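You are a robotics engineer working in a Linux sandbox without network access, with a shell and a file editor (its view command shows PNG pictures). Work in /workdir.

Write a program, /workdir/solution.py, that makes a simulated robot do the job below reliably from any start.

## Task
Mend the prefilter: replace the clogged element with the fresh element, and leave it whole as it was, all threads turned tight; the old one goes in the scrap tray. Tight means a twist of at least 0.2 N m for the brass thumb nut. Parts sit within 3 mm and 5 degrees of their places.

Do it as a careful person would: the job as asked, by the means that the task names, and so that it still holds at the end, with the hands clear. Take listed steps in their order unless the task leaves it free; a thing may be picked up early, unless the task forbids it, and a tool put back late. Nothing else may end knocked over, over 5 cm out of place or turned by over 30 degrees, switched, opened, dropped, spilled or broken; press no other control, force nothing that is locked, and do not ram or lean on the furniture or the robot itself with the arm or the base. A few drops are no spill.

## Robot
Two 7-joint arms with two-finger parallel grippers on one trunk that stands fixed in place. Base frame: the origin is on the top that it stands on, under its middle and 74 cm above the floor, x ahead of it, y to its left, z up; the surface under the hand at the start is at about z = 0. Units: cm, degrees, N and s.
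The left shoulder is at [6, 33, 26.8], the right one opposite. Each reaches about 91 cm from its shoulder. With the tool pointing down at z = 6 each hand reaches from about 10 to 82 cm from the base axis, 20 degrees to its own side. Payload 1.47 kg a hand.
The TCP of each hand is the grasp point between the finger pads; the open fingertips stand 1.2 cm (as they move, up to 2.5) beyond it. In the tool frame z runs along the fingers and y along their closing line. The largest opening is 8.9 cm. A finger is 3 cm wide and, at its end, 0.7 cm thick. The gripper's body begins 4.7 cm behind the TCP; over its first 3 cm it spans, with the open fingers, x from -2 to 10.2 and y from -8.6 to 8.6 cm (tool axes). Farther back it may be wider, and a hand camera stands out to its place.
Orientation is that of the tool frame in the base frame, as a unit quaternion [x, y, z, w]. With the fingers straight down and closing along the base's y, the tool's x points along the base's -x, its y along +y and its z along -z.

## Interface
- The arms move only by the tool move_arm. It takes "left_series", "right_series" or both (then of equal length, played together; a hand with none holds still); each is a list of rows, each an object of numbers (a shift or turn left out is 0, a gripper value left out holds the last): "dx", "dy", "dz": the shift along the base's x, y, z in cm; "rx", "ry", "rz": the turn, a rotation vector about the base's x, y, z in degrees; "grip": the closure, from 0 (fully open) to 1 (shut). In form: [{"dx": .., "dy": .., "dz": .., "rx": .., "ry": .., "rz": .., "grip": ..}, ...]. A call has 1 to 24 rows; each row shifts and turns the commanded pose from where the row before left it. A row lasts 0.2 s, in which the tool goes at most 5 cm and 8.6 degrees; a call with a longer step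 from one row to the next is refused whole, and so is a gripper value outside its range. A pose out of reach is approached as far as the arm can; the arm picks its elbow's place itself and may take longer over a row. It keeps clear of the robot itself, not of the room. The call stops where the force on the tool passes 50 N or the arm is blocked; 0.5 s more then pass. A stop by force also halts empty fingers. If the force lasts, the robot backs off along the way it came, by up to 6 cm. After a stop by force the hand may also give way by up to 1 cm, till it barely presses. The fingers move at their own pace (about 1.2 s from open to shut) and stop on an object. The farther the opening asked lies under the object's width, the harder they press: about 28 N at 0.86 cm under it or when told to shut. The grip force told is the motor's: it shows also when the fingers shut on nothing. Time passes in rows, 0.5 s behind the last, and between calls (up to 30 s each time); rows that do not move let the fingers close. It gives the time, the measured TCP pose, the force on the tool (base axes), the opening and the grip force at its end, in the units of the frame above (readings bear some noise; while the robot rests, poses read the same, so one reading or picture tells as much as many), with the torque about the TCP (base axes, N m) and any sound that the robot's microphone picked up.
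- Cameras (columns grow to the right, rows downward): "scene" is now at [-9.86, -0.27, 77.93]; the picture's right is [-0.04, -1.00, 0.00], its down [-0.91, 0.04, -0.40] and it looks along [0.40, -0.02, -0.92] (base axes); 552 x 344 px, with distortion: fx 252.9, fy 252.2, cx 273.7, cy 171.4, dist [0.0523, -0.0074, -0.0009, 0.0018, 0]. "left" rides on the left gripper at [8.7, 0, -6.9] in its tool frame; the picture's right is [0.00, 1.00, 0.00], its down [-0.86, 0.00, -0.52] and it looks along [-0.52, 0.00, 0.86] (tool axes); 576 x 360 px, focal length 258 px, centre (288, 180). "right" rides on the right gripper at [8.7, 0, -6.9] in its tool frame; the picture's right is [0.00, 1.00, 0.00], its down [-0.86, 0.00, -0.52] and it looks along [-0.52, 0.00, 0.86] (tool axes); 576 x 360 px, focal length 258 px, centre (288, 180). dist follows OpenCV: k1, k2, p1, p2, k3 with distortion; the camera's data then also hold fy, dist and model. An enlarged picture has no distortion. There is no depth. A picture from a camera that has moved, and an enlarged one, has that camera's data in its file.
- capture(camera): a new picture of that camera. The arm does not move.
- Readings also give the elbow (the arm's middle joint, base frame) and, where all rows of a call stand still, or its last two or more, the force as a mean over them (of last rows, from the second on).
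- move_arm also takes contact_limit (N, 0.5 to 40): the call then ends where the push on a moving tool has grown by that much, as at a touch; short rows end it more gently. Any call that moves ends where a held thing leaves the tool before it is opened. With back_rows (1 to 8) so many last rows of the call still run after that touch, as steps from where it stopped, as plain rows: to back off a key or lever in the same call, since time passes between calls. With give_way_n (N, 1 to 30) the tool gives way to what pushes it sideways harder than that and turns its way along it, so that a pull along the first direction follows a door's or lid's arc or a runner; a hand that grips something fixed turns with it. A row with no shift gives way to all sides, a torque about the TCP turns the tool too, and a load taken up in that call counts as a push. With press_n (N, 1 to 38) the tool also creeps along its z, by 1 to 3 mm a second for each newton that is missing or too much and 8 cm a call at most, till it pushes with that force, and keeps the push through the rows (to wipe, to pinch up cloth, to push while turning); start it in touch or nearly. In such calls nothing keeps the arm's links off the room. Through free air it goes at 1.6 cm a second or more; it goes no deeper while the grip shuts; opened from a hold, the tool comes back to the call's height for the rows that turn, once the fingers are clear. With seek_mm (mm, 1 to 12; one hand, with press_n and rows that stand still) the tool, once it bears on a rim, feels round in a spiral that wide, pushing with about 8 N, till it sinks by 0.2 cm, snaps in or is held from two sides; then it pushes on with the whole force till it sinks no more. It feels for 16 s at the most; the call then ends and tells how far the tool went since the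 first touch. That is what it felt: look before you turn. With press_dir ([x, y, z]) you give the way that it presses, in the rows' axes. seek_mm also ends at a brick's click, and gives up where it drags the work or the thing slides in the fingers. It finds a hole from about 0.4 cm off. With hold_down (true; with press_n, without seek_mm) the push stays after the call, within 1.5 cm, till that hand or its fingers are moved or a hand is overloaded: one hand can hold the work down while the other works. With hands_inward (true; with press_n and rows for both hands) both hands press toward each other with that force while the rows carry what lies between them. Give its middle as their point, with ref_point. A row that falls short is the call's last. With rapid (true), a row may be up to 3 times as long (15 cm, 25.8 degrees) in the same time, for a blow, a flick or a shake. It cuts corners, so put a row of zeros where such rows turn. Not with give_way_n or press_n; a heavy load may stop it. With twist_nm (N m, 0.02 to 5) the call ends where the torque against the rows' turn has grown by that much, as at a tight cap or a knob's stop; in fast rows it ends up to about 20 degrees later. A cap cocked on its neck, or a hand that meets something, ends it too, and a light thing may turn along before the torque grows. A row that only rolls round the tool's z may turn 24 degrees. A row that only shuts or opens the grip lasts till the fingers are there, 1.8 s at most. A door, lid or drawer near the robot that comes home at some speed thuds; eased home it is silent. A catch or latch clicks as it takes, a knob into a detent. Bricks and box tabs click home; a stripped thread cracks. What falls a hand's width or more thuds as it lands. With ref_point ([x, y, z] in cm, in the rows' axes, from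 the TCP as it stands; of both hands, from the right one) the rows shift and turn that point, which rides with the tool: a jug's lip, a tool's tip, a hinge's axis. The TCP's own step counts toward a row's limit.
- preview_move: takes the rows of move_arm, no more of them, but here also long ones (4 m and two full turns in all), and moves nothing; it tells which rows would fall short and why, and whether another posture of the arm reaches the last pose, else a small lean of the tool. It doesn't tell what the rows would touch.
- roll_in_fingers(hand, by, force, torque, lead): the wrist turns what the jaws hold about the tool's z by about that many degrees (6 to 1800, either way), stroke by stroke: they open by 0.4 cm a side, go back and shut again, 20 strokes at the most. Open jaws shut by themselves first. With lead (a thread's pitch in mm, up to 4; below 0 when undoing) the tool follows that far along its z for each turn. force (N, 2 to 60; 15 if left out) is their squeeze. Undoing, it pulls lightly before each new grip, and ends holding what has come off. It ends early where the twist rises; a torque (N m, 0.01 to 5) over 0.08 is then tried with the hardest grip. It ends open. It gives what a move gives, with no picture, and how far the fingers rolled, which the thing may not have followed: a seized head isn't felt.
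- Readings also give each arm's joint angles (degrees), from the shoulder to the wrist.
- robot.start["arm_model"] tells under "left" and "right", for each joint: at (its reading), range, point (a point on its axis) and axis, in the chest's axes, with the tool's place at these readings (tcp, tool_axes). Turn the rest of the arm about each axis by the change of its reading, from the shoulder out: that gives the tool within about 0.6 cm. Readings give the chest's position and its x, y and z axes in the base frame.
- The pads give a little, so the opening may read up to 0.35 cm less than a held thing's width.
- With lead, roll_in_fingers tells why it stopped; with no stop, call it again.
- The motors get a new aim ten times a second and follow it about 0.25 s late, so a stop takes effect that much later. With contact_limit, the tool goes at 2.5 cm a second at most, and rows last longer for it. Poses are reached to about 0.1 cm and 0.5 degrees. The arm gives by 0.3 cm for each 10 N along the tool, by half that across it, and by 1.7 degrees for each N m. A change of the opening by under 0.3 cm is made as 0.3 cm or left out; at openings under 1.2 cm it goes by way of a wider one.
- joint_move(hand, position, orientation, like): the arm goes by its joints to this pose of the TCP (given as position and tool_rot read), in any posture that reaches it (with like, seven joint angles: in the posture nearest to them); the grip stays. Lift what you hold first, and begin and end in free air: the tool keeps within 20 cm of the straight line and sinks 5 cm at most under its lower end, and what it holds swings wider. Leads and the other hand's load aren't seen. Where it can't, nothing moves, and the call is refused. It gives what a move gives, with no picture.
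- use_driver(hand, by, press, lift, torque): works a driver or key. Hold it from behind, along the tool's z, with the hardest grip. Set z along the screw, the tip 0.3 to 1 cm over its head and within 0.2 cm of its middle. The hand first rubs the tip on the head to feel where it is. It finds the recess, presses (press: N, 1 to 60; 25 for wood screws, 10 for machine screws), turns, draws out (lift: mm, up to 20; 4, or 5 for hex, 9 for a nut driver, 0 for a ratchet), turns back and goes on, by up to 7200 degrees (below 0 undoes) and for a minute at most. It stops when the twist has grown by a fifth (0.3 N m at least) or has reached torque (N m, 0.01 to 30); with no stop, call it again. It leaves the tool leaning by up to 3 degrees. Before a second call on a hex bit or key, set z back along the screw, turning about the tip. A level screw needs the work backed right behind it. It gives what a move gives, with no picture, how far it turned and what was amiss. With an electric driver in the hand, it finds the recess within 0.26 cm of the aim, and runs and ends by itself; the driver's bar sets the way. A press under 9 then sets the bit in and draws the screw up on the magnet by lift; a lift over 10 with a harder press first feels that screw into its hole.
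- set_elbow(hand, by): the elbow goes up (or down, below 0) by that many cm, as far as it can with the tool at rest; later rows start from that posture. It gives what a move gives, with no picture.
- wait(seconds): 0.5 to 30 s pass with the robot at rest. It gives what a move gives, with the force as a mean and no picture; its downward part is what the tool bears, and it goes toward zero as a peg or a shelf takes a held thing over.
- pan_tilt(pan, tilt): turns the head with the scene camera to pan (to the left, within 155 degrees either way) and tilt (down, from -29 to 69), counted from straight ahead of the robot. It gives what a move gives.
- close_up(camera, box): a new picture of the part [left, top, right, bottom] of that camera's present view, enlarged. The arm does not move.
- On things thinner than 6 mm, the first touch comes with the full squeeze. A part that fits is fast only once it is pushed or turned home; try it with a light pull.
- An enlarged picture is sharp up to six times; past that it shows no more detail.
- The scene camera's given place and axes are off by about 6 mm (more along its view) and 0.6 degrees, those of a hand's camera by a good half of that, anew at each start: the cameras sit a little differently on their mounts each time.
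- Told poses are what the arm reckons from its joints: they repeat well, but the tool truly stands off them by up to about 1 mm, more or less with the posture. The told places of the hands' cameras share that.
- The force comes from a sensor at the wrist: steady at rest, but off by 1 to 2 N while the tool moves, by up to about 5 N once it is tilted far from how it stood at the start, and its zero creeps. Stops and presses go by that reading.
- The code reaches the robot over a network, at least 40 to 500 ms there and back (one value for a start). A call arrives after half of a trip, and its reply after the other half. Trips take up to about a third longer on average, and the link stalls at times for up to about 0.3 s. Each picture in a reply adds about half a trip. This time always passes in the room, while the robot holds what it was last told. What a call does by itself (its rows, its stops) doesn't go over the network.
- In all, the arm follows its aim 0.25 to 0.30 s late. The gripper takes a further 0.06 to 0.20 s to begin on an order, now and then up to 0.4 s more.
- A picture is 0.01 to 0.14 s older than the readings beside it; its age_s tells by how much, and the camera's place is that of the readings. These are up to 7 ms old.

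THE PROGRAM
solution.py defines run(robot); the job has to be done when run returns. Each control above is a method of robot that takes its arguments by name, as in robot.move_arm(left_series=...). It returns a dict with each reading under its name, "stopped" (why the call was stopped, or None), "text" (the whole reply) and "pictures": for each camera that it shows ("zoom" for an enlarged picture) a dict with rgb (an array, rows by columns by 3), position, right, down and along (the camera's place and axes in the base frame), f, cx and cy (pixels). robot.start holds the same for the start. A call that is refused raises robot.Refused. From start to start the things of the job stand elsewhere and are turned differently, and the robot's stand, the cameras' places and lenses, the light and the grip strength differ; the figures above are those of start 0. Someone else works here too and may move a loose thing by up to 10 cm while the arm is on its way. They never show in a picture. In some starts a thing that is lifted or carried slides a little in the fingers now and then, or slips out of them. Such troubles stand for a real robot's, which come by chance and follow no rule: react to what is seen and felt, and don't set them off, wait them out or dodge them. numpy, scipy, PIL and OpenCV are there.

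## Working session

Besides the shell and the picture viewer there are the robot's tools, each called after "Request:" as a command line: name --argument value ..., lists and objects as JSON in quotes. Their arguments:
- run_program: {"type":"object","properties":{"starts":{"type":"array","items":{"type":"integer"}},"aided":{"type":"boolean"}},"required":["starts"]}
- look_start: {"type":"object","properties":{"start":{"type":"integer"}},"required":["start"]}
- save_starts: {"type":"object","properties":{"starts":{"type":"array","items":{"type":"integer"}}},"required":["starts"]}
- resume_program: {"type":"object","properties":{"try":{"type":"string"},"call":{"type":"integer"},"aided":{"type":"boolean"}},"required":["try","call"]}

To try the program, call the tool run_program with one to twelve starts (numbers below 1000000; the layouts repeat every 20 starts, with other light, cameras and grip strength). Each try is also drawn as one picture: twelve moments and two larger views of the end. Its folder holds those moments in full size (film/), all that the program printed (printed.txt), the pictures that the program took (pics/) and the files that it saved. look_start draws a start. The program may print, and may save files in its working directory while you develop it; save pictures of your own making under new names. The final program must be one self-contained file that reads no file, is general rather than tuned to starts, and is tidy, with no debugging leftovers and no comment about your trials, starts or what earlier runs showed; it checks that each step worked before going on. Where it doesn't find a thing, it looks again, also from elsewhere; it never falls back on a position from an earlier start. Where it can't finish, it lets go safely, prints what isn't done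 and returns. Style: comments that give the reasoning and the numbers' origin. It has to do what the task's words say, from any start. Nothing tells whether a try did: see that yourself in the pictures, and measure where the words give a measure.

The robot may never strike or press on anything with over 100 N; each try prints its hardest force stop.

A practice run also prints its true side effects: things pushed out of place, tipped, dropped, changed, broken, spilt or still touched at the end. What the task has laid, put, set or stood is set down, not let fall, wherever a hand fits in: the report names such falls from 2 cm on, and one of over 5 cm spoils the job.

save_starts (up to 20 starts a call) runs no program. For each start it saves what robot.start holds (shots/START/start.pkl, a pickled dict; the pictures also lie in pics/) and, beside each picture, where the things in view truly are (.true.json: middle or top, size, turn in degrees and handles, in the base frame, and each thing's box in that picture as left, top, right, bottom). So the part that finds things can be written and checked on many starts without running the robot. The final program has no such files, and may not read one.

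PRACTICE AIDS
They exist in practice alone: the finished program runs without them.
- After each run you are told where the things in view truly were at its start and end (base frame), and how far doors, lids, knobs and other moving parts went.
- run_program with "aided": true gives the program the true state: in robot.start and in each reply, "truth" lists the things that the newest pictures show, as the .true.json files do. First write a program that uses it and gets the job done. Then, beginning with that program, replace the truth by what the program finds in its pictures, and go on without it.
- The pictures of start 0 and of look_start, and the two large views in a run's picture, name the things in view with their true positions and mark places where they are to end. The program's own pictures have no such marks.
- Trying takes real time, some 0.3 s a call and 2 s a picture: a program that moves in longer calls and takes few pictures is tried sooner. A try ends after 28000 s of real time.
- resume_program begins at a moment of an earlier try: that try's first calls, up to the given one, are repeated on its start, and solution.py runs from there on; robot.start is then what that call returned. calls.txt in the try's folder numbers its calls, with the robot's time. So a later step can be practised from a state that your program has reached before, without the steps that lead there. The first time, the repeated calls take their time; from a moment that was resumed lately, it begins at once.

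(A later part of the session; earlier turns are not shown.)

```bash
cd /workdir && sed -n 1,400p dev/e_job.py
```

```text
# ---------------------------------------------------------------- getting about

class Grip(NamedTuple):
    """How a thing is taken. With a `turn` the hand leans back by that much before it sets the thing down."""
    aim: Aim
    width: float
    soft: bool
    turn: float = 0.0
    square: bool = False    # upright, from above and on its middle: fit for putting it into the filter

    opening = property(lambda self: self.width + 1.8)


class Mover:
    """Moves the working hand, and what it holds, over the table without touching anything."""

    RIGHT_ASIDE = np.array([30.0, -14.0, 42.0])     # out of the head camera's view of the table
    # The left arm rests swung round to the back; it gets there high and clear of the table's things.
    LEFT_WAY = [Aim(np.array([36.0, 48.0, 36.0]), 27.0), Aim(np.array([11.0, 82.0, 32.0]), 85.0),
                Aim(np.array([-22.0, 78.0, 32.0]), 122.0)]

    def __init__(self, robot):
        self.robot, self.table = robot, Table()
        self.left, self.right = (Hand(robot, side, self.table.wall_gaps) for side in ("left", "right"))
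        self.hand, self.load, self.grip = self.right, None, None

    def shape(self, opening, lean):
        """Points on the hand and its load, in the tool frame."""
        cargo = [self.grip.aim.local(self.load.hull())] if self.load else []
        return np.vstack([hand_shape(opening, lean), *cargo])

    def rolls(self, xy, angle=0.0, every=15):
        """The values of phi that the wrist allows at xy, at steps from a bearing."""
        rolls = [self.hand.roll_to(angle + turn, xy) for turn in range(0, 360, every)]
        return [phi for phi in rolls if abs(phi - self.hand.outward(xy)) <= WRIST_RANGE + 12]

    def strain(self, aim, shape, but=(), hand=None):
        """A cost for a pose: the room that it lacks of 3 cm, and how near it takes the arm to its limits.

        A touch counts more, most of all one of the gripper's body: a fingertip that lands early may still grip.
        """
        hand = hand or self.hand
        stretch = max(0.0, apart(aim.carry([0, 0, -WRIST_BACK]), SHOULDER[hand.side]) - 65.0)
        roll, gaps = abs(aim.phi - hand.outward(aim.pos)), self.table.gaps(aim.carry(shape), but)
        return (max(0.0, 3.0 - gaps.min()) + max(0.0, -gaps.min()) + 3.0 * max(0.0, 0.3 - gaps[shape[:, 2] < 0].min())
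                + 10.0 * hand.cramped(aim) + 0.3 * stretch + 0.002 * roll + 0.1 * max(0.0, roll - WRIST_RANGE + 5))

    def route(self, entry, goal):
        """Poses that lead up and across to over `entry`, if the arm can follow them and go on to the goal."""
        hand, table, start = self.hand, self.table, self.hand.pose
        shape = self.shape(max(hand.width, 6.6), max(start.lean, goal.lean))
        to_wall = min(1.0, table.wall_gaps(start.carry(shape)).min() - 0.1)
        detour = Aim(at(Table.MIDDLE, 0), hand.outward(Table.MIDDLE))
        for via in ([], [entry._replace(pos=start.pos)], [start._replace(pos=entry.pos)], [detour]):
            way = [start, *via, entry]
            passed = [a.toward(b, share).at_height(0) for a, b in zip(way, way[1:]) for share in np.linspace(0, 1, 16)]
            swept = np.vstack([aim.carry(shape) for aim in passed])
            z = CRUISE - FINGER_TIP - swept[:, 2].min()
            while table.room(swept + [0, 0, z], ("mast", "shoulders", "walls")) < 1.0:  # the arm minds the robot itself
                z += 2.0
            way = [aim.at_height(max(z, aim.pos[2])) for aim in way]
            passed = [aim.at_height(z) for aim in passed[1:]] + [entry, goal]
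            if (all(abs(aim.phi - hand.outward(aim.pos)) < WRIST_RANGE + 12 for aim in via)
                    and not any(hand.cramped(aim) for aim in passed)
                    and table.wall_gaps(swept).min() > to_wall and hand.reaches([*way, entry, goal])):
                return way
        return None

    def go_over(self, goals, opening=None, backs=(0.0,)):
        """Go to over the first goal in reach, or over a pose that far back along the tool; gives its number."""
        hand = self.hand
        for (index, goal), back in itertools.product(enumerate(goals[:30]), backs):
            way = self.route(goal.backed(back), goal)
            if way:
                LOG("go_over", index, goal, "z", way[-1].pos[2], len(way))
                hand.move(way[0])
                for aim in way[1:]:
                    hand.move(aim, opening)
                if abs(hand.joints[4]) > 10 and abs(goal.lean) < 5:    # the elbow has swung out sideways
                    hand.raise_elbow()
                return index
        raise OutOfReach("the place is out of reach")

    def lower(self, pos):
        if self.hand.feel(pos, 8.0, 2.0):
            raise Trouble("something is in the hand's way")

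    def rise_clear(self):
        """Rise over everything. At the end of its reach the hand must first come in."""
        hand, height = self.hand, max(LEAFLET_TOP + 9.5, self.hand.aim[2])
        if not hand.reaches([hand.pose.at_height(height)]):
            inside = Table.MIDDLE if hand is self.right else Table.MIDDLE + [0, 18]
            with contextlib.suppress(OutOfReach):
                self.go_over([Aim(at(inside, height), hand.outward(inside))])
        hand.head_for(hand.pose.at_height(height))

    def rest_left(self, phi):
        self.left.move(self.LEFT_WAY[0]._replace(phi=phi))
        for aim in self.LEFT_WAY[1:]:
            self.left.repose(aim)
        self.hand = self.right

    def stand_aside(self):
        """Both arms out of the head camera's view, the right one in its usual posture."""
        aside = Aim(self.RIGHT_ASIDE, self.right.outward(self.RIGHT_ASIDE))
        if self.hand is self.left:
            self.rise_clear()
            self.rest_left(self.LEFT_WAY[0].phi)
        if np.linalg.norm(self.right.aim - aside.pos) > 1:
            self.rise_clear()
            self.right.head_for(aside)
            self.right.repose(aside)

    def use(self, hand):
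        if hand is not self.hand and not self.load:
            self.stand_aside()
            self.hand = hand
            for aim in self.LEFT_WAY[1::-1] if hand is self.left else []:
                hand.repose(aim)

    def choose_hand(self, xy, slack=0.0, other=False):
        """Go on with the hand that reaches a place better, or with the `other` one if it is not far behind."""
        lead = self.right.awkward(xy, slack) - self.left.awkward(xy, slack)
        self.use(self.left if (lead > 0) != (other and abs(lead) < 8.0) else self.right)


# ---------------------------------------------------------------- finding things

class Finder(Mover):
    """Measures the filter and the tray, and finds the loose parts wherever and however they lie."""

    def __init__(self, robot):
        super().__init__(robot)
        self.head, self.first_view = HeadCamera(robot, self.table.screens), None
        self.cameras = {hand: HandCamera(robot, hand, self.table.screens) for hand in (self.left, self.right)}
        self.nuts = [Thing(f"{which} nut", NUT, "home") for which in ("first", "second")]
        self.cover, self.old = Thing("cover", COVER, "home"), Thing("clogged element", CLOGGED, "home")
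        self.fresh = Thing("fresh element", FRESH, "aside")
        self.things = [*self.nuts, self.cover, self.old, self.fresh]
        self.studs, self.attempt = None, 0

    camera = property(lambda self: self.cameras[self.hand])
    centre = property(lambda self: np.mean(self.studs, 0))
    axis = property(lambda self: bearing(self.studs[1] - self.studs[0]))
    tray = property(lambda self: self.table.blocks["tray"][0])

    def viewpoints(self, point, z, back):
        """Costs and poses for looking at a point. The camera looks inward, so the hand best stands `back` from it."""
        self.choose_hand(point, slack=8.0)
        shape, options = hand_shape(self.hand.width), []
        for phi in self.rolls(point, 7 * self.attempt, 20):
            for shift in itertools.product((back, 12.0, -3.0), (0.0, -8.0, 8.0)):
                aim = Aim(at(point[:2] + np.array(shift) @ axes(phi), z), phi)
                hidden = self.table.room(np.linspace(point, aim.carry(CAMERA), 12)[1:], ("walls", "studs")) < 0
                options.append((self.strain(aim, shape) + 0.07 * apart(shift, (back, 0)) + 0.5 * hidden, aim))
        return options

    def look_round(self, xy):
        """A wide picture of a place from 26 cm up, with the square to search in it; none where no hand gets there."""
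        try:
            self.go_over(cheapest(self.viewpoints(at(xy, 3.0), 26.0, 8.0)))
        except OutOfReach:
            return
        yield self.camera.look(at(xy, 0), 19.0), xy, 14.0

    def outlooks(self, near=None):
        """Pictures to search, each with the middle and half side of its square: by the head, then by a hand."""
        if near is not None:
            yield from self.look_round(near)
        self.stand_aside()
        yield self.head.look(at(Table.MIDDLE, 0), 28.0), Table.MIDDLE, 26.0
        for corner in itertools.product((15, -15), repeat=2):
            yield from self.look_round(Table.MIDDLE + corner)

    def changes(self, colour):
        """The head's pictures of the places where it sees this colour and did not see it at first."""
        self.stand_aside()
        now, before = (Plan(view, Table.MIDDLE, 1.5, 60.0, 0.3) for view in (self.head.look(), self.first_view))
        gain = cv2.GaussianBlur(now.maps[colour] - cv2.dilate(before.maps[colour], np.ones((3, 3))), (0, 0), 1.5)
        count, labels = cv2.connectedComponents(np.uint8((gain > 0.4) & (self.table.edge_gaps(now.points) > -3.0)))
        patches = sorted((now.points[labels == label] for label in range(1, count)), key=len, reverse=True)
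        for point in (patch.mean(0) for patch in patches[:8] if len(patch) > 8):    # a quarter of a nut's outline
            yield self.head.look(point, 12.0), point[:2], 5.0

    def survey(self):
        self.stand_aside()
        self.robot.pan_tilt(pan=8, tilt=62)
        wide = self.head.look()
        self.table.chart(wide)
        rough = next((pair for outlook in self.outlooks() for pair in find_nut_pairs(*outlook)), None)
        if rough is None:
            raise Lost("the filter is not in sight")
        self.measure_studs(rough)
        shift = at(self.centre - np.mean(rough, 0), 0)   # the hand's camera now tells how far the head's is off
        self.head.shift += shift
        self.first_view = wide.placed(wide.origin + shift, wide.axes)
        self.table.chart(self.first_view)
        self.table.note_filter(self.studs)
        for nut, stud in zip(self.nuts, self.studs):
            nut.stand(stud, BAR_TOP)
        for thing in (self.cover, self.old):
            thing.stand(self.centre, SOCKET_FLOOR, self.axis - 90)
        for thing in self.things[:-1]:
            self.table.note(thing)
        self.search_tray()
        self.fresh.pose = next((pose for outlook in self.outlooks() for _, pose in self.guesses(self.fresh, *outlook)), None)
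        if self.fresh.pose is None:
            raise Lost("the fresh element is not in sight")
        self.table.note(self.fresh)
        LOG("survey", self.centre, self.axis, self.tray, self.fresh.pose, shift)

    def measure_studs(self, studs):
        """The parts fit with 1 mm of play, so the studs and the camera's mount are measured from many rolls."""
        self.stand_aside()
        hand, camera, centre, sightings = self.hand, self.camera, np.mean(studs, 0), []
        outward = hand.outward(centre)

        def sight(index, half):
            view = camera.look(at(studs[index], NUT_TOP), NUT.head.radius + half + 0.4)
            for disc in find_discs(view, studs[index], half, NUT_TOP, NUT.head.radius, 0.55)[:1]:
                sightings.append((index, hand.pos, hand.rot, view.axes @ (at(disc.xy, NUT_TOP) - view.origin)))

        hand.move(Aim(at(centre, 36), outward + 60), OPEN)
        hand.move(hand.pose.at_height(24))
        hand.repose(Aim(hand.aim, outward + 60))
        for turn in (60, -30):
            hand.move(Aim(hand.aim, outward + turn))
            sight(0, 3.0)
            sight(1, 3.0)
        if {s[0] for s in sightings} != {0, 1}:
            raise Trouble("the nuts are not where the head saw them")
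        studs, miss = camera.calibrate(sightings, studs)
        for index, turns in enumerate([(-55, 25, 105), (105, 25, -55)]):
            for turn in turns:
                hand.move(Aim(at(studs[index], 18.0), outward + turn))
                sight(index, 0.8)
        self.studs, miss = camera.calibrate(sightings, studs)
        LOG("studs", self.studs, miss, len(sightings), camera.mount, apart(*self.studs))
        if len(sightings) < 7 or miss > 0.12 or abs(apart(*self.studs) - STUD_SPAN) > 0.25:
            raise Trouble("the sightings of the nuts disagree")

    def search_tray(self, last=None):
        """Note where the tray is; it is looked for round its last place first."""
        for view, xy, half in self.outlooks(last):
            found = find_tray(view, xy, half + 8)
            if found:
                LOG("tray", found)
                return self.table.note_tray(*found)
        raise Lost("the tray is not in sight")

    def guesses(self, thing, view, xy, half):
        """Scored poses of the thing that this picture suggests and that no other thing explains, the best first."""
        kind = thing.kind
        found = guess_poses(view, kind, xy, half, 0.0, kind.rests + kind.leans * (self.attempt > 0))
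        if apart(xy, self.centre) < half + 9:
            found += [guess for floor, reach, tilts in kind.perches
                      for guess in guess_poses(view, kind, self.centre, reach, floor, tilts)]
        others = [other.pose[:3] for other in self.things if other is not thing and other.pose is not None
                  and other.place != "astray" and COVER not in (kind, other.kind)]
        found = [(score - self.table.doubt(kind, pose), pose) for score, pose in found
                 if all(apart(pose, view.cast(other, pose[2])) > 1.5 for other in others)]
        LOG("  guesses", thing.name, xy, half, [(s, p[:5].round(1)) for s, p in sorted(found, key=lambda f: -f[0])[:3]])
        return sorted((guess for guess in found if guess[0] > -0.2), key=lambda guess: -guess[0])

    def leads(self, thing):
        """Poses worth a close look: its last one, then what has changed on the table, then any likeness."""
        tried = [thing.pose]
        yield thing.pose
        searches = ([outlook] for outlook in self.outlooks(thing.xy))
        for outlooks in itertools.chain([self.changes(thing.kind.head.colour)], searches):
            guesses, spent = [guess for outlook in outlooks for guess in self.guesses(thing, *outlook)], len(tried)
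            for score, pose in sorted(guesses, key=lambda guess: -guess[0]):
                if score > -0.14 and len(tried) < spent + 2 and all(apart(pose, other) > 2.5 for other in tried):
                    tried.append(pose)
                    yield pose

    def examine(self, thing, lead):
        """Look at a place from two sides, best 20 cm apart; gives the best score and pose for the thing there."""
        kind, views, half = thing.kind, [], 2.0 + 0.2 * thing.kind.size
        costs, aims = zip(*self.viewpoints(lead[:3], CRUISE + 0.6 * (kind.size - NUT.size), 4.0))
        eyes = np.array([aim.carry(CAMERA) for aim in aims])
        pairs = np.add.outer(costs, costs) + 0.15 * np.maximum(20 - np.linalg.norm(eyes[:, None] - eyes, axis=-1), 0)
        order = np.argsort(pairs.min(1) + [1e-5 * abs(aim.phi - self.hand.pose.phi) for aim in aims])
        for _ in range(2):
            try:
                order = np.argsort(pairs[order[self.go_over([aims[k] for k in order])]])
            except OutOfReach:
                return -1.0, lead
            views.append(self.camera.look(lead[:3], half + 1.1 * kind.size + 1.0))
        return self.fit(thing, views, lead)

    def fit(self, thing, views, lead):
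        half, fits = 2.0 + 0.2 * thing.kind.size, []
        for order in (views, views[::-1]):
            guesses = [pose for _, pose in self.guesses(thing, order[0], lead[:2], half) if apart(pose, lead) < half + 4]
            fits += [refine_pose(order, thing.kind, pose, self.table.doubt) for pose in guesses[:4]]
        score, pose = max(fits, key=lambda fit: fit[0], default=(-1.0, lead))
        LOG("examine", thing.name, getattr(self, "hand", None) and self.hand.side, score, pose, TRUTH(thing, pose), [(s, round(p[4])) for s, p in sorted(fits, key=lambda f: -f[0])[1:]])
        return score, pose

    def locate(self, thing):
        """A true match mostly scores 0.1 to 0.35 over chance; a lesser one counts only if none is better."""
        self.table.blocks.pop(thing.name, None)
        best = (-1.0, None)
        for count, lead in enumerate(self.leads(thing)):
            fit = self.examine(thing, lead)
            if fit[0] > -0.05 and apart(fit[1], lead) > 1.5:    # at the window's edge only a part may have matched
                fit = max(fit, self.examine(thing, fit[1]), key=lambda fit: fit[0])
            best = max(best, fit, key=lambda fit: fit[0])
            if best[0] > max(0.1 - 0.025 * count, 0.02):
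                break
        if best[0] < 0:
            raise Lost(f"the {thing.name} is not in sight")
        pose = thing.pose = best[1]
        # On the bare table a thing can only rest in a few ways, which is surer than the fit.
        hull, tilt = thing.hull(), thing.kind.nearest_rest(pose[4])
        alone = self.table.room(hull * [1, 1, 0], ("walls",)) > 0.3
        if alone or (abs(pose[2] - thing.kind.level(tilt)) < 0.5 and abs(pose[4] - tilt) < 12):
            thing.stand(pose, 0.0, pose[3], tilt)
        self.table.note(thing)


# ---------------------------------------------------------------- taking and putting

class Handler(Finder):
    """Picks parts up, stands fallen ones up again, sets them down and fits them."""

    # For each way of resting: the hand's lean as it grips, and its turn. At -33 degrees the camera is 1.4 cm
    # over the table, and at 62 the gripper's body is as near to it. What stands on its head is first laid down.
    RIGHTING = {50: [(-15, 50)], 90: [(-33, 90)], 180: [(-33, 90), (-15, 77)]}
    BACK = 5.5      # this far back along the tool, the fingers are clear of any of the parts

    def __init__(self, robot):
        super().__init__(robot)
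        self.blocked = []   # spots where something unseen was in the way

    def holds(self, thing, righting):
        """All ways to take the thing, each with a cost. Those that only carry it into the open cost more."""
        kind, (angle, tilt), right = thing.kind, thing.pose[3:5], self.hand is self.right
        top, floor = thing.point(kind.height), max(thing.hull()[:, 2].min(), 0.0)
        symmetric = kind.round and (thing.upright or tilt == 180)

        def around(point, phi, lean, aside=0.0):
            """The aim whose pads get round this point, while the fingertips stay 0.2 cm over the floor."""
            cos, sin = abs(unit(lean))
            aim = Aim(Aim(point, phi, lean).carry([aside, 0, 0]), phi, lean)
            depth = max(0.8, (floor + 0.2 + FINGER_TIP * cos + FINGER_HALF_WIDTH * sin - aim.pos[2]) / cos)
            return [aim.backed(depth)] if depth < FINGER_TIP + 0.05 else []

        if thing.upright:
            square = right and (thing.place == "home" or (floor < 0.01 and tilt == 0))
            for phi in self.rolls(top, angle + 90, 15 if kind.round else 180):
                yield 0.0, Grip(Aim(top + [0, 0, kind.above], phi), 2 * kind.head.radius, kind.head.soft, square=square)
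        if not kind.round and 45 < tilt < 135:      # the lying cover can also be pinched by an end of its bar
            bar = kind.head
            for phi, end in itertools.product(self.rolls(top, angle + 90, 180), (-4.3, 4.3)):
                point = kind.placed([0, end, (bar.low + bar.high) / 2], thing.pose)
                yield from ((2.5, Grip(aim, bar.high - bar.low, False)) for aim in around(point, phi, 0))
        for phi in self.rolls(top, angle, 15 if symmetric or kind is NUT else 90 if kind.round else 180):
            off = 0.0 if symmetric else abs(wrap(phi - angle))
            skew = min(off, 180 - off)
            endwise = kind is not NUT and skew > 45
            point = thing.point(kind.height / 2 if endwise else kind.waist)
            grip = Grip(None, kind.height if endwise else 2 * kind.body.radius, kind.body.soft)
            ways = list(itertools.product((0, -25, 25, 45), [0], (0.0, -1.0, 1.0) if kind.round else [0.0]))
            if righting and right and (off < 1 or (tilt == 180 and skew < 1)):
                ways += [(lean, turn, 0.0) for lean, turn in self.RIGHTING.get(tilt, [])]
            for lean, turn, aside in ways:
                under_bar = not kind.round and abs(wrap(lean + (tilt if off < 90 else -tilt))) < 55
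                cost = 0.0 if turn else 1.5 + 0.01 * abs(lean) + 0.3 * (skew > 1) + 0.5 * abs(aside)
                yield from ((cost, grip._replace(aim=aim, turn=turn)) for aim in around(point, phi, lean, aside) if not under_bar)

    def grips(self, thing, righting):
        """The ways to take the thing, the best first; those like one that has just failed come later."""
        options = [(cost + self.strain(grip.aim, hand_shape(grip.opening, grip.aim.lean), (thing.name, "tray"))
                    + sum(abs(grip.aim.phi - miss.phi) < 35 and abs(grip.aim.lean - miss.lean) < 30 for miss in thing.misses), grip)
                   for cost, grip in self.holds(thing, righting)]
        LOG("  grips", [(c, round(g.aim.phi - self.hand.outward(thing.xy)), g.aim.lean, g.turn) for c, g in sorted(options, key=lambda o: o[0])[:4]])
        if not options:
            raise OutOfReach(f"there is no way to grip the {thing.name}")
        return cheapest(options)

    def centred(self, thing, grip):
        """The grip on an upright thing, corrected by a last, close look at its top."""
        kind, top, phi = thing.kind, thing.point(thing.kind.height), grip.aim.phi
        found = []
        for end in [0] if kind.round else [-STUD_SPAN / 2, STUD_SPAN / 2]:
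            guess, radius = top[:2] + end * unit(phi), kind.head.radius if kind.round else HOLE_RADIUS
            view = self.camera.look(at(guess, top[2]), radius + 1.2)
            found += find_discs(view, guess, 0.8, top[2], radius, 0.5, 0.12 if kind.round else 0.2)[:1]
        LOG("centred", thing.name, top, found)
        if len(found) < 2 - kind.round:
            raise Trouble(f"the {thing.name} is no longer where it was seen")
        if not kind.round:
            phi += wrap(bearing(found[1].xy - found[0].xy) - phi)
        thing.stand(np.mean([disc.xy for disc in found], 0), 0.0, phi - 90)
        return grip._replace(aim=Aim(at(thing.xy, grip.aim.pos[2]), phi))

    def hold(self, thing, grip):
```

```bash
cd /workdir && sed -n 400,800p dev/e_job.py; cat dev/z_debug.py
```

```text
    def hold(self, thing, grip):
        """Note that the fingers have the thing, if their opening shows it."""
        hand = self.hand
        if not max(0.7, (grip.width - 0.3) * grip.soft) < hand.width < grip.width + 0.8:
            raise Trouble(f"the fingers missed the {thing.name}")
        hand.held, thing.misses = hand.width, []
        self.load, self.grip = thing, grip._replace(square=grip.square and abs(hand.width - grip.width) < 0.3)
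        self.table.blocks.pop(thing.name, None)

    def take(self, thing, righting):
        measured = thing.place == "home"
        self.choose_hand(thing.xy, other=self.attempt % 4 == 3 and bool(thing.misses) and not measured)
        hand, grips = self.hand, self.grips(thing, righting)
        thing.misses.append(grips[0].aim)
        grip = grips[self.go_over([g.aim for g in grips], grips[0].opening + 1.0, (self.BACK, 12.0))]
        thing.misses[-1], thing.place = grip.aim, "astray" if measured else thing.place
        self.lower(grip.aim.backed(self.BACK - 1.0 * (grip.square and thing.kind is COVER)).pos)  # to see both its holes
        if grip.square and not measured:
            grip = self.centred(thing, grip)
        hand.move(grip.aim.backed(np.linalg.norm(hand.aim - grip.aim.pos)), grip.opening)
        if grip.square:
            self.lower(grip.aim.backed(3.0).pos)
            hand.settle(grip.aim.backed(3.0))
        if hand.feel(grip.aim.pos, 6.0, 0.35):
            # Next to the plate a fingertip comes to rest on it, up to 1 cm early; the pads still reach the thing.
            if np.linalg.norm(hand.pos - grip.aim.pos) > 1.0:
                raise Trouble("something is in the fingers' way")
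            hand.play([{"dz": 0.2}])
            grip = grip._replace(aim=hand.pose, turn=0.0, square=False)
        hand.grip(grip.width - 0.56 if grip.soft else 0.0)     # 16 N on plastic and pleats, else all 28 N
        LOG("grip", thing.name, hand.width, hand.force, grip.square, grip.turn, hand.joints.round())
        self.hold(thing, grip)
        if hand.feel(hand.aim + [0, 0, 3.5], 12.0):
            self.let_go("astray")
            raise Trouble(f"the {thing.name} is caught")

    def let_go(self, place):
        hand, thing, self.load = self.hand, self.load, None
        thing.place = place
        self.table.note(thing)
        hand.grip(self.grip.opening)
        hand.feel(hand.pose.backed(self.BACK).pos, 10.0, 2.0)

    def put_down(self, spots, floor, place, sways=(0,)):
        """Set the load down at the spot, and with the roll and extra lean, for which the costs are least."""
        hand, thing, grip, kind = self.hand, self.load, self.grip, self.load.kind
        tilt = kind.nearest_rest(thing.pose[4] - grip.turn)
        heading = 0.0 if grip.turn else thing.pose[3] - grip.aim.phi    # of its tilt, from the hand's phi
        middle, empty, options = grip.aim.local(thing.pose[:3]), hand_shape(grip.opening), []
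        for sway, (cost, xy) in itertools.product(sways, spots):
            lean = grip.aim.lean + grip.turn + sway
            shape = self.shape(grip.opening, lean)
            for phi in self.rolls(xy, hand.outward(xy)):
                aim = Aim(np.zeros(3), phi, lean)
                aim = aim._replace(pos=at(xy - aim.carry(middle)[:2], floor - aim.carry(shape)[:, 2].min()))
                total, roll = cost + 0.15 * abs(sway) + self.strain(aim, shape, ("tray",)), phi - hand.outward(xy)
                if lean > 20 and abs(roll) > 1:     # near the wrist's dead centre it spins, unless it stays in plane
                    total += (0.3 if abs(roll) > 40 else 1.0) + 0.5 * (roll > 0)
                if tilt and place == "aside":       # it should lie so that the next grip can stand it up
                    righting = Aim(at(xy, 3.0), self.right.roll_to(phi + heading, xy), -33.0)
                    total += self.strain(righting, empty, hand=self.right)
                options.append((total, aim))
        aims = cheapest(options)
        aim = aims[self.go_over(aims)]
        slack = 1.3 if grip.square else 3.0     # after a rough grip it may hang lower than reckoned
        if hand.feel(aim.pos + [0, 0, slack + 0.3], 8.0, 2.0) or not hand.feel(aim.pos - [0, 0, 1.3], 3.0, 0.2):
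            self.blocked.append(aim.carry(middle)[:2])
            raise Trouble("the table is not where it was expected")
        LOG("put_down", thing.name, hand.side, aim.carry(middle), hand.pos[2] - aim.pos[2], aim.phi - hand.outward(aim.pos), aim.lean, hand.joints.round(), min(o[0] for o in options))
        thing.stand(aim.carry(middle), floor, aim.phi + heading, tilt)
        self.let_go(place)
        if aim.lean:
            self.straighten()

    def straighten(self):
        """After a lean the arm may stand quite differently; bring it back to its usual posture."""
        hand = self.hand
        hand.feel(at(hand.aim, max(hand.aim[2], 12.0)), 10.0, 2.0)
        hand.head_for(hand.pose.at_height(max(hand.aim[2], 28.0)))
        hand.repose(Aim(hand.aim, hand.pose.phi))

    def park(self):
        """Put the load aside on the table; the left hand keeps clear of the waiting right one."""
        avoid = [(xy, 10.0) for xy in self.blocked[-3:]] + [(self.RIGHT_ASIDE[:2], 19.0)] * (self.hand is self.left)
        self.put_down(self.table.free_spots(self.load, avoid, self.right.awkward), 0.0, "aside")

    def insert(self, xy, foot, rolls, entry, slack):
        """Lower the load from `entry` cm over its seat till it touches, which must be within `slack` of it.

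        The play is only about 0.12 cm, so where it lands on a rim the places around are tried. They lie
        mostly along the fingers' width, since the grip centres a thing the other way.
        """
        hand, kind, shape = self.hand, self.load.kind, hand_shape(self.grip.opening)
        seat = at(xy, foot + kind.height + kind.above)
        aims = cheapest((self.strain(Aim(seat, phi), shape, ("filter",)), Aim(seat, phi)) for phi in rolls)
        aim = aims[self.go_over(aims)]
        for peck in [(0, 0), (0.17, 0), (-0.17, 0), (0, 0.15), (0, -0.15), (0.34, 0), (-0.34, 0)]:
            over = Aim(seat + at(np.array(peck) @ axes(aim.phi), entry), aim.phi)
            self.lower(over.pos)
            hand.settle(over)
            touched = hand.feel(at(hand.aim, seat[2] - 0.8), 5.0, 0.2)
            LOG("insert", self.load.name, peck, touched, hand.pos[2] - seat[2], hand.force)
            if touched and hand.pos[2] < seat[2] + slack:
                return
            hand.feel(at(hand.aim, over.pos[2]), 15.0)
        raise Trouble(f"the {self.load.name} does not go in")


# ---------------------------------------------------------------- the nuts

class Threader(Handler):
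    """Turns the thumb nuts, stroke by stroke, with the wrist following the thread."""

    NUT_OPENING = 3.6
    LEAD = PITCH * STROKE / 360     # how far one stroke moves a nut

    def __init__(self, robot):
        super().__init__(robot)
        self.seats = {}     # for each stud, what the camera reads for the height of a tight nut

    def first_roll(self, stud):
        """The phi from which an undoing stroke on this stud has most room."""
        shape, pos = hand_shape(self.NUT_OPENING), at(self.studs[stud], NUT_TOP + NUT.above)
        but = ("studs", *(thing.name for thing in self.things))
        starts = self.hand.outward(pos) + np.arange(-WRIST_RANGE, WRIST_RANGE - STROKE + 1, 7.0)
        return min(starts, key=lambda phi: max(self.strain(Aim(pos, phi + turn), shape, but)
                                               for turn in np.linspace(0, STROKE, 9)))

    def come_to_nut(self, stud, phi):
        aim = Aim(at(self.studs[stud], NUT_TOP + NUT.above), phi)
        self.go_over([aim], self.NUT_OPENING)
        self.lower(aim.pos + [0, 0, 2.8])
        if self.hand.feel(aim.pos, 6.0, 0.35):
            raise Trouble("something is in the fingers' way")

    def nut_rise(self, stud):
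        """How far the nut between the open fingers stands over its seat, by its rim's shift along the view."""
        xy, guess = self.studs[stud], self.hand.pos[2] - NUT.above + 0.25
        view = self.camera.look(at(xy, guess), 2.6)
        discs = find_discs(view, xy, 0.65, guess, NUT.head.radius, 0.45)    # this leaves the disc's lower rim out
        if not discs:
            raise Trouble("there is no nut on the stud")
        away = xy - view.origin[:2]
        share = (discs[0].xy - view.origin[:2]) @ away / (away @ away)
        top = view.origin[2] - (view.origin[2] - guess) / share
        return top - self.seats.setdefault(stud, top)

    def roll(self, angle, pitch):
        count = max(1, math.ceil(abs(angle) / 23.01))
        return [{"rz": angle / count, "dz": pitch * angle / count / 360}] * count

    def stroke(self, stud, rise, phi, angle, pitch=PITCH, after=()):
        """Swing the open fingers back to phi, shut them on the nut and turn it."""
        hand, aim = self.hand, Aim(at(self.studs[stud], NUT_TOP + NUT.above + rise), phi)
        back = phi - hand.pose.phi
        if hand.width < self.NUT_OPENING - 0.4 or abs(back) > 2:
            relax = {"dz": float(min(0.0, aim.pos[2] - hand.aim[2]))}
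            hand.play([relax, {"grip": closure(self.NUT_OPENING)}, *self.roll(back, 0.0)])
        trim = as_row(aim.pos - hand.pos, aim.rot * hand.rot.inv())
        if hand.play([trim, {"grip": 1.0}, *self.roll(angle, pitch), *after]):
            raise Trouble("the nut could not be turned")
        if abs(hand.width - 2 * NUT.head.radius) > 0.3:
            raise Trouble("the fingers missed the nut")

    def unscrew(self, nut, stud):
        """After each stroke the hand rises 0.3 cm: the thread pulls back with 3 to 7 N, a free nut does not."""
        self.use(self.right)
        hand, phi, nut.place = self.hand, self.first_roll(stud), "astray"
        self.come_to_nut(stud, phi + STROKE)
        rise, unloaded = self.nut_rise(stud), hand.force[2]
        for count in range(24):     # the thread holds for some 14 strokes
            self.stroke(stud, min(rise + count * self.LEAD, 0.8), phi, STROKE, after=[{"dz": 0.3}, {}, {}, {}])
            if hand.force[2] > unloaded - 2.5 and not hand.feel(at(hand.aim, STUD_TOP + 3.6), 6.0, 0.2):
                LOG("unscrewed", count + 1, rise, hand.width)
                nut.stand(hand.aim, hand.aim[2] - NUT.above - NUT.height)
                return self.hold(nut, Grip(hand.pose, 2 * NUT.head.radius, False, square=True))
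        raise Trouble("the nut does not come off")

    def run_down(self, stud):
        """Start the nut in the hand on its stud and turn it down to just over its seat.

        The thread begins 0.65 cm over the seat; a nut that lands on the stud's end stops at 1.0 or more.
        """
        hand, nut, phi = self.hand, self.load, self.first_roll(stud) + STROKE
        self.insert(self.studs[stud], BAR_TOP, [phi], 2.2, 0.88)
        hand.play([{"dz": -0.08}, *self.roll(-STROKE, PITCH)])
        self.load, nut.place = None, "astray"
        nut.stand(self.studs[stud], BAR_TOP)
        before = math.inf
        while True:
            hand.grip(self.NUT_OPENING)
            rise = self.nut_rise(stud)
            LOG("rise", rise)
            if rise < 0.04 or rise > before - 0.04:
                break
            before, angle = rise, min(360 * (rise - 0.025) / PITCH, 4 * STROKE)
            count = math.ceil(angle / STROKE)
            for k in range(count):
                self.stroke(stud, rise - k * self.LEAD, phi, -angle / count)
        if abs(rise) > 0.15:
            raise Trouble("the nut does not run down to its seat")
        nut.place = "home"
        self.table.note(nut)

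    def twist(self, stud):
        """Turn the nut on till the pads slip round it; gives the twist that it then bears.

        The twist swings as the pads pass over the knurls, so it is read through one knurl's 30 degrees.
        """
        self.use(self.right)
        hand, phi = self.hand, self.first_roll(stud) + STROKE
        self.come_to_nut(stud, phi)
        zero, twists = hand.read("ft_torque")[2], []
        self.stroke(stud, 0.0, phi, 40 - STROKE, pitch=0.0)
        for _ in range(10):
            hand.play([{"rz": -3.0}])
            twists.append(hand.read("ft_torque")[2] - zero)
        hand.grip(self.NUT_OPENING)
        rise = self.nut_rise(stud)
        LOG("twist", stud, zero, np.array(twists), np.mean(sorted(twists)[-3:]), rise)
        if abs(rise) > 0.15:
            raise Trouble("a nut is not on its seat")
        return float(np.mean(sorted(twists)[-3:]))


# ---------------------------------------------------------------- the job

class Job(Threader):
    """The steps. Each can be repeated after any mishap, since it starts from where its part then is."""

    ATTEMPTS, SEARCHES = 12, 3

    def lift(self, thing, righting=True):
        if thing.place != "home":
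            self.locate(thing)
        studs = [k for k, xy in enumerate(self.studs) if apart(thing.xy, xy) < 0.6 and thing.pose[2] > BAR_TOP]
        if thing.kind is NUT and studs:
            self.unscrew(thing, studs[0])
        else:
            self.take(thing, righting)

    def put_aside(self, thing):
        if thing.place != "aside":
            self.lift(thing)
            self.park()

    def fetch(self, thing, square=True):
        """Get the thing into the right hand. From standing on its head in a corner, a square grip takes three regrips."""
        for _ in range(5):
            self.lift(thing, square)
            if self.hand is self.right and (self.grip.square or not square):
                return
            self.park()
        raise Trouble(f"the {thing.name} does not stand up")

    def in_tray(self, thing):
        hull = thing.hull()
        return self.tray.gap(hull * [1, 1, 0]).max() < 0.3 and hull[:, 2].min() < TRAY_FLOOR + 1.0

    def scrap(self):
        old = self.old
        if len(old.misses) > 2 and self.in_tray(old):   # it fell in by itself, and lies where no fingers fit
            old.place = "tray"
        if old.place != "tray":
            self.fetch(old, square=False)
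            self.search_tray(self.tray.xy)
            tray = self.tray
            spots = [(0.3 * math.hypot(*shift), tray.xy + np.array(shift) @ axes(tray.angle))
                     for shift in itertools.product((0, -2, 2, -3.8, 3.8), (0, -2.2, 2.2))]
            self.put_down(spots, TRAY_FLOOR, "tray", (0, -12, -24))    # leaning, the hand reaches nearer to its shoulder
        self.search_tray(self.tray.xy)
        self.locate(old)
        if not self.in_tray(old):
            old.place = "astray"
            raise Trouble("the clogged element is not inside the tray")

    def fit_element(self):
        fresh = self.fresh
        if fresh.place != "home":
            self.fetch(fresh)
            # On the spigot's end it would stop 1.5 cm high.
            self.insert(self.centre, SOCKET_FLOOR, self.rolls(self.centre), 3.0, 0.7)
            fresh.stand(self.centre, SOCKET_FLOOR)
            self.let_go("home")
        self.locate(fresh)
        if np.linalg.norm(fresh.point(FRESH.height) - at(self.centre, SOCKET_FLOOR + FRESH.height)) > 0.7:
            fresh.place = "astray"
            raise Trouble("the fresh element is not in its socket")

    def fit_cover(self):
        cover = self.cover
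        if cover.place == "astray":     # in its fall it may have hit the element
            self.put_aside(cover)
        if self.attempt:
            self.fit_element()
        self.fetch(cover)
        # With its bowl on the socket's lip it would stop 0.5 cm high, on the studs' ends 2.4 cm.
        self.insert(self.centre, SOCKET_FLOOR, self.rolls(self.centre, self.axis, 180), 6.0, 0.3)
        cover.stand(self.centre, SOCKET_FLOOR, self.axis - 90)
        self.let_go("home")

    def fit_nut(self, stud):
        self.fetch(self.nuts[stud])
        self.run_down(stud)

    def tighten(self):
        """Tightening one nut eases the other, so both are tried in turn till both bear over 0.2 N m."""
        for done in range(6):
            if min([self.twist(stud) for stud in (1, 0)]) > 0.22 and done:
                return
        raise Trouble("the nuts do not get tight")

    def regroup(self):
        """After a mishap: set down what is still held, or else open the fingers and rise."""
        hand = self.hand
        if self.load and hand.held:
            return self.park()
        if self.load:
            self.load.stand(hand.pos, 0.0)
            self.load.place, self.load = "astray", None
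        hand.grip(max(hand.width + 1.0, 4.4))
        if hand.aim[2] < CRUISE:
            hand.feel(hand.pose.backed(self.BACK).pos, 10.0, 2.0)
        if abs(hand.pose.lean) > 5:
            self.straighten()
        if self.attempt > 1:    # whatever keeps going wrong, it may be the arm's posture
            self.stand_aside()

    def persist(self, step):
        """Repeat a step till it works; tells if it has."""
        searches = 0
        for self.attempt in range(self.ATTEMPTS):
            try:
                if self.attempt:
                    self.regroup()
                step()
                return True
            except (Trouble, self.robot.Refused) as trouble:
                LOG("TROUBLE", trouble)
                print(f"Setback: {trouble}")
                searches += isinstance(trouble, Lost)
                if searches == self.SEARCHES:
                    break
        return False

    def do(self):
        steps = {
            "move the left arm away": lambda: self.rest_left(self.left.pose.phi + (-70 if self.left.joints[6] > 0 else 90)),
            "find the filter, the tray and the fresh element": self.survey,
            "take the first nut off": lambda: self.put_aside(self.nuts[0]),
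            "take the second nut off": lambda: self.put_aside(self.nuts[1]),
            "take the cover off": lambda: self.put_aside(self.cover),
            "put the clogged element in the tray": self.scrap,
            "fit the fresh element": self.fit_element,
            "fit the cover": self.fit_cover,
            "fit the first nut": lambda: self.fit_nut(0),
            "fit the second nut": lambda: self.fit_nut(1),
            "tighten the nuts": self.tighten,
            "see that the clogged element is still in the tray": self.scrap,
        }
        left = list(steps)
        while left and self.persist(steps[left[0]]):
            MARK(left[0])
            left.pop(0)
        self.persist(self.regroup)
        self.persist(self.stand_aside)
        print("Not done: " + "; ".join(left) + "." if left else "The filter is mended.")


def run(robot):
    Job(robot).do()


# ======== development only ========
import pickle
np.set_printoptions(suppress=True, precision=2, linewidth=220)
_LOG, _DATA, _STATE = [], [], {"calls": 0, "truth": [], "time": 0}
def _fmt(a):
    if isinstance(a, (float, np.floating)): return f"{a:.2f}"
    if isinstance(a, np.ndarray): return "[" + " ".join(_fmt(float(x)) for x in a.ravel()) + "]"
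    if isinstance(a, (list, tuple)): return "(" + " ".join(_fmt(x) for x in a) + ")"
    return str(a)[:600]
def LOG(*a):
    _LOG.append(f"{_STATE['calls']:4d} {_STATE['time']:6.1f} " + " ".join(_fmt(x) for x in a))
def MARK(t):
    LOG("DONE", t); i = globals().get("_INJ", {}); i["step"] = 0; i["n"] = i.get("n", 0) + 1
def TRUTH(thing, xy):
    c = [t for t in _STATE["truth"] if thing.name.split()[-1 if thing.kind is NUT else 0] in t["name"] and "centre" in t]
    if not c: return "TRUE none"
    t = min(c, key=lambda t: apart(t["centre"], xy)); return ("TRUE", t["centre"], t["yaw"], t["tilt"])
def _keep(f):
    def g(self, *a, **k):
        v = f(self, *a, **k)
        jpg = cv2.imencode(".jpg", np.uint8(v.rgb)[..., ::-1], [cv2.IMWRITE_JPEG_QUALITY, 96, cv2.IMWRITE_JPEG_SAMPLING_FACTOR, cv2.IMWRITE_JPEG_SAMPLING_FACTOR_444])[1]
        _DATA.append((_STATE["calls"], dict(rgb=jpg, position=v.origin, right=v.axes[0], down=v.axes[1], along=v.axes[2], f=v.focus[0], fy=v.focus[1], cx=v.centre[0], cy=v.centre[1], dist=v.dist), _STATE["truth"]))
        return v
    return g
HandCamera.look, HeadCamera.look = _keep(HandCamera.look), _keep(HeadCamera.look)
class _Spy:
    def __init__(self, robot): self._r, self.start, self.Refused = robot, robot.start, robot.Refused
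    def __getattr__(self, name):
        def f(**k):
            _STATE["calls"] += 1
            r = getattr(self._r, name)(**k)
            _STATE["time"] = r.get("time", _STATE["time"])
            if name in ("capture", "close_up"):
                _STATE["truth"] = r.get("truth", [])
            elif name == "preview_move":
                if "every row is in reach" not in r["text"]: LOG("   ? preview", r["text"].replace("\n", " ")[:200])
            else:
                e = [l for l in r["text"].split("\n") if not l.startswith(("left", "right_", "right joints", "chest", "head", "time")) or "out of reach" in l]
                e = [l for l in e if "as was asked" not in l and "amount asked" not in l and not (name == "set_elbow") and "as at a touch" not in l and "stops so far" not in l and "hardest press" not in l]
                el = r.get("right_elbow")
                if el is not None and (72 - el[0] + el[1]) / 2 ** .5 < 14.5: LOG("   ! elbow     gap", (72 - el[0] + el[1]) / 2 ** .5)
                if e: LOG("   !", name, " | ".join(l[:130] for l in e))
            return r
        return f
_run = run
_print = print
def print(t):
    if not t.startswith('Setback'): _print(t[:110])
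def run(robot):
    import traceback
    spy = _STATE["robot"] = _Spy(robot)
    try:
        _run(spy)
    except Exception:
        LOG(traceback.format_exc()[-900:].replace("\n", " / ")); print(traceback.format_exc()[-500:])
    open("log.txt", "w").write("\n".join(_LOG) + "\n")
    pickle.dump(_DATA, open("data.pkl", "wb"))
```

Request:
run_program --starts '[24,27,31,12,13,14]' --aided true

```text
start 24: the program ran to its end; ended at 1323 s after 685 calls; force stops 0; side effects: none; picture: runs/034_start24/film.png
truly, at the start (base frame, cm): fresh element middle [17.1, 0.8, 2.5], turned 151.0 degrees; filter cover middle [26.5, 10.2, 7.7], turned -135.0 degrees; brass thumb nut middle [29.9, 13.6, 12.3], turned -135.0 degrees; brass thumb nut middle [23.1, 6.9, 12.3], turned -135.0 degrees; clogged element middle [26.5, 10.2, 6.5], turned -135.0 degrees; scrap top [17.3, -11.7, 0.4], turned -135.0 degrees; scrap tray middle [17.3, -11.7, 1.1], turned -135.0 degrees; leaflet middle [61.3, 20.1, 13.3], turned -121.0 degrees
truly, at the end (base frame, cm): fresh element middle [17.1, 0.8, 2.5], turned 151.0 degrees; filter cover middle [27.2, 9.8, 8.6], turned -135.0 degrees; brass thumb nut middle [38.6, 19.5, 0.9], turned -122.0 degrees; brass thumb nut middle [31.1, -1.5, 0.9], turned -115.0 degrees; clogged element middle [26.7, 10.1, 6.9], turned -160.0 degrees; scrap top [17.3, -11.7, 0.4], turned -135.0 degrees; scrap tray middle [17.3, -11.7, 1.1], turned -135.0 degrees
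Not done: take the cover off; put the clogged element in the tray; fit the fresh element; fit the cover; fit t

start 27: the program ran to its end; ended at 1585 s after 957 calls; force stops 0; side effects: none; picture: runs/034_start27/film.png
truly, at the start (base frame, cm): fresh element middle [16.4, 9.5, 2.5], turned 180.0 degrees; filter cover middle [26.5, 10.2, 7.7], turned -135.0 degrees; brass thumb nut middle [29.9, 13.6, 12.3], turned -135.0 degrees; brass thumb nut middle [23.1, 6.9, 12.3], turned -135.0 degrees; clogged element middle [26.5, 10.2, 6.5], turned -135.0 degrees; scrap top [15.9, -4.9, 0.4], turned -132.0 degrees; leaflet middle [58.0, 6.0, 13.3], turned -138.0 degrees
truly, at the end (base frame, cm): fresh element middle [26.5, 10.3, 6.5], turned 69.0 degrees; filter cover middle [26.6, 10.3, 7.7], turned -135.0 degrees; brass thumb nut middle [29.6, 54.6, 1.3], turned 69.0 degrees; brass thumb nut middle [23.1, 6.9, 12.3], turned -15.0 degrees; clogged element middle [15.2, -3.9, 2.9], turned -17.0 degrees; scrap top [15.9, -4.8, 0.4], turned -132.0 degrees; scrap tray middle [15.9, -4.8, 1.1], turned -132.0 degrees
Not done: fit the second nut; tighten the nuts; see that the clogged element is still in the tray.

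start 31: the program ran to its end; ended at 3233 s after 1921 calls; force stops 0; side effects: none; picture: runs/034_start31/film.png
truly, at the start (base frame, cm): fresh element middle [14.8, 10.8, 2.5], turned 179.0 degrees; filter cover middle [26.5, 10.2, 7.7], turned -135.0 degrees; brass thumb nut middle [29.9, 13.6, 12.3], turned -135.0 degrees; brass thumb nut middle [23.1, 6.9, 12.3], turned -135.0 degrees; clogged element middle [26.5, 10.2, 6.5], turned -135.0 degrees; scrap top [17.3, -11.7, 0.4], turned -135.0 degrees; leaflet middle [50.9, 6.6, 13.3], turned -127.0 degrees; scrap tray middle [17.3, -11.7, 1.1], turned -135.0 degrees
truly, at the end (base frame, cm): fresh element middle [26.5, 10.2, 6.5], turned -177.0 degrees; filter cover middle [26.5, 10.3, 7.7], turned -135.0 degrees; brass thumb nut middle [29.9, 13.6, 12.3], turned -94.0 degrees; brass thumb nut middle [23.1, 6.9, 12.3], turned -138.0 degrees; clogged element middle [15.2, -11.2, 2.9], turned -2.0 degrees; scrap top [14.9, -11.3, 0.4], turned -125.0 degrees; scrap tray middle [14.9, -11.3, 1.1], turned -125.0 degrees
The filter is mended.

start 12: the program ran to its end; ended at 401 s after 264 calls; force stops 0; side effects: none; picture: runs/034_start12/film.png
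truly, at the start (base frame, cm): fresh element middle [12.1, 1.3, 2.5], turned 31.0 degrees; filter cover middle [26.5, 10.3, 7.7], turned -135.0 degrees; brass thumb nut middle [29.9, 13.6, 12.3], turned -135.0 degrees; brass thumb nut middle [23.1, 6.9, 12.3], turned -135.0 degrees; clogged element middle [26.5, 10.3, 6.5], turned -135.0 degrees; scrap top [17.3, -11.7, 0.4], turned -135.0 degrees; leaflet middle [51.0, 1.1, 13.3], turned -138.0 degrees; scrap tray middle [17.3, -11.7, 1.1], turned -135.0 degrees
truly, at the end (base frame, cm): fresh element middle [12.1, 1.3, 2.5], turned 31.0 degrees; filter cover middle [26.5, 10.3, 7.7], turned -135.0 degrees; brass thumb nut middle [29.9, 13.6, 12.3], turned -135.0 degrees; clogged element middle [26.5, 10.3, 6.5], turned -135.0 degrees; scrap top [17.2, -11.8, 0.4], turned -136.0 degrees; leaflet middle [51.0, 1.1, 13.3], turned -138.0 degrees; scrap tray middle [17.2, -11.8, 1.1], turned -136.0 degrees
Not done: take the first nut off; take the second nut off; take the cover off; put the clogged element in the

start 13: the program ran to its end; ended at 1722 s after 985 calls; force stops 0; side effects: none; picture: runs/034_start13/film.png
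truly, at the start (base frame, cm): fresh element middle [37.7, 16.0, 2.5], turned 89.0 degrees; filter cover middle [26.5, 10.2, 7.7], turned -135.0 degrees; brass thumb nut middle [29.9, 13.6, 12.3], turned -135.0 degrees; brass thumb nut middle [23.1, 6.9, 12.3], turned -135.0 degrees; clogged element middle [26.5, 10.2, 6.5], turned -135.0 degrees; scrap top [21.1, -6.0, 0.4], turned 110.0 degrees; scrap tray middle [21.1, -6.0, 1.1], turned 110.0 degrees; leaflet middle [65.3, 15.3, 13.3], turned -139.0 degrees
truly, at the end (base frame, cm): fresh element middle [26.6, 10.3, 6.5], turned 111.0 degrees; filter cover middle [26.5, 10.3, 7.7], turned 45.0 degrees; brass thumb nut middle [29.9, 13.6, 12.3], turned -47.0 degrees; brass thumb nut middle [23.1, 6.9, 12.3], turned -44.0 degrees; clogged element middle [20.4, -6.2, 2.0], turned 95.0 degrees; scrap top [20.3, -6.2, 0.4], turned 112.0 degrees; scrap tray middle [20.3, -6.2, 1.1], turned 112.0 degrees
The filter is mended.

start 14: the program ran to its end; ended at 1372 s after 657 calls; force stops 0; side effects: sf nut is still touched; pressed on wall side with the arm or base; picture: runs/034_start14/film.png
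truly, at the start (base frame, cm): fresh element middle [13.0, 13.1, 2.5], turned 52.0 degrees; filter cover middle [26.5, 10.2, 7.7], turned -135.0 degrees; brass thumb nut middle [29.9, 13.6, 12.3], turned -135.0 degrees; brass thumb nut middle [23.1, 6.9, 12.3], turned -135.0 degrees; clogged element middle [26.5, 10.2, 6.5], turned -135.0 degrees; scrap top [17.3, -11.7, 0.4], turned -135.0 degrees; leaflet middle [64.6, 16.9, 13.3], turned -123.0 degrees; scrap tray middle [17.3, -11.7, 1.1], turned -135.0 degrees
truly, at the end (base frame, cm): fresh element middle [26.5, 10.2, 6.5], turned -2.0 degrees; filter cover middle [26.5, 10.3, 7.7], turned -135.0 degrees; brass thumb nut middle [34.9, 7.7, 16.8], turned -4.0 degrees; brass thumb nut middle [23.1, 6.9, 12.3], turned 36.0 degrees; clogged element middle [17.5, -11.6, 2.9], turned -57.0 degrees; scrap top [17.3, -11.7, 0.4], turned -135.0 degrees; scrap tray middle [17.3, -11.7, 1.1], turned -135.0 degrees; leaflet middle [64.6, 16.9, 13.3], turned -123.0 degrees
Not done: fit the second nut; tighten the nuts; see that the clogged element is still in the tray.
```

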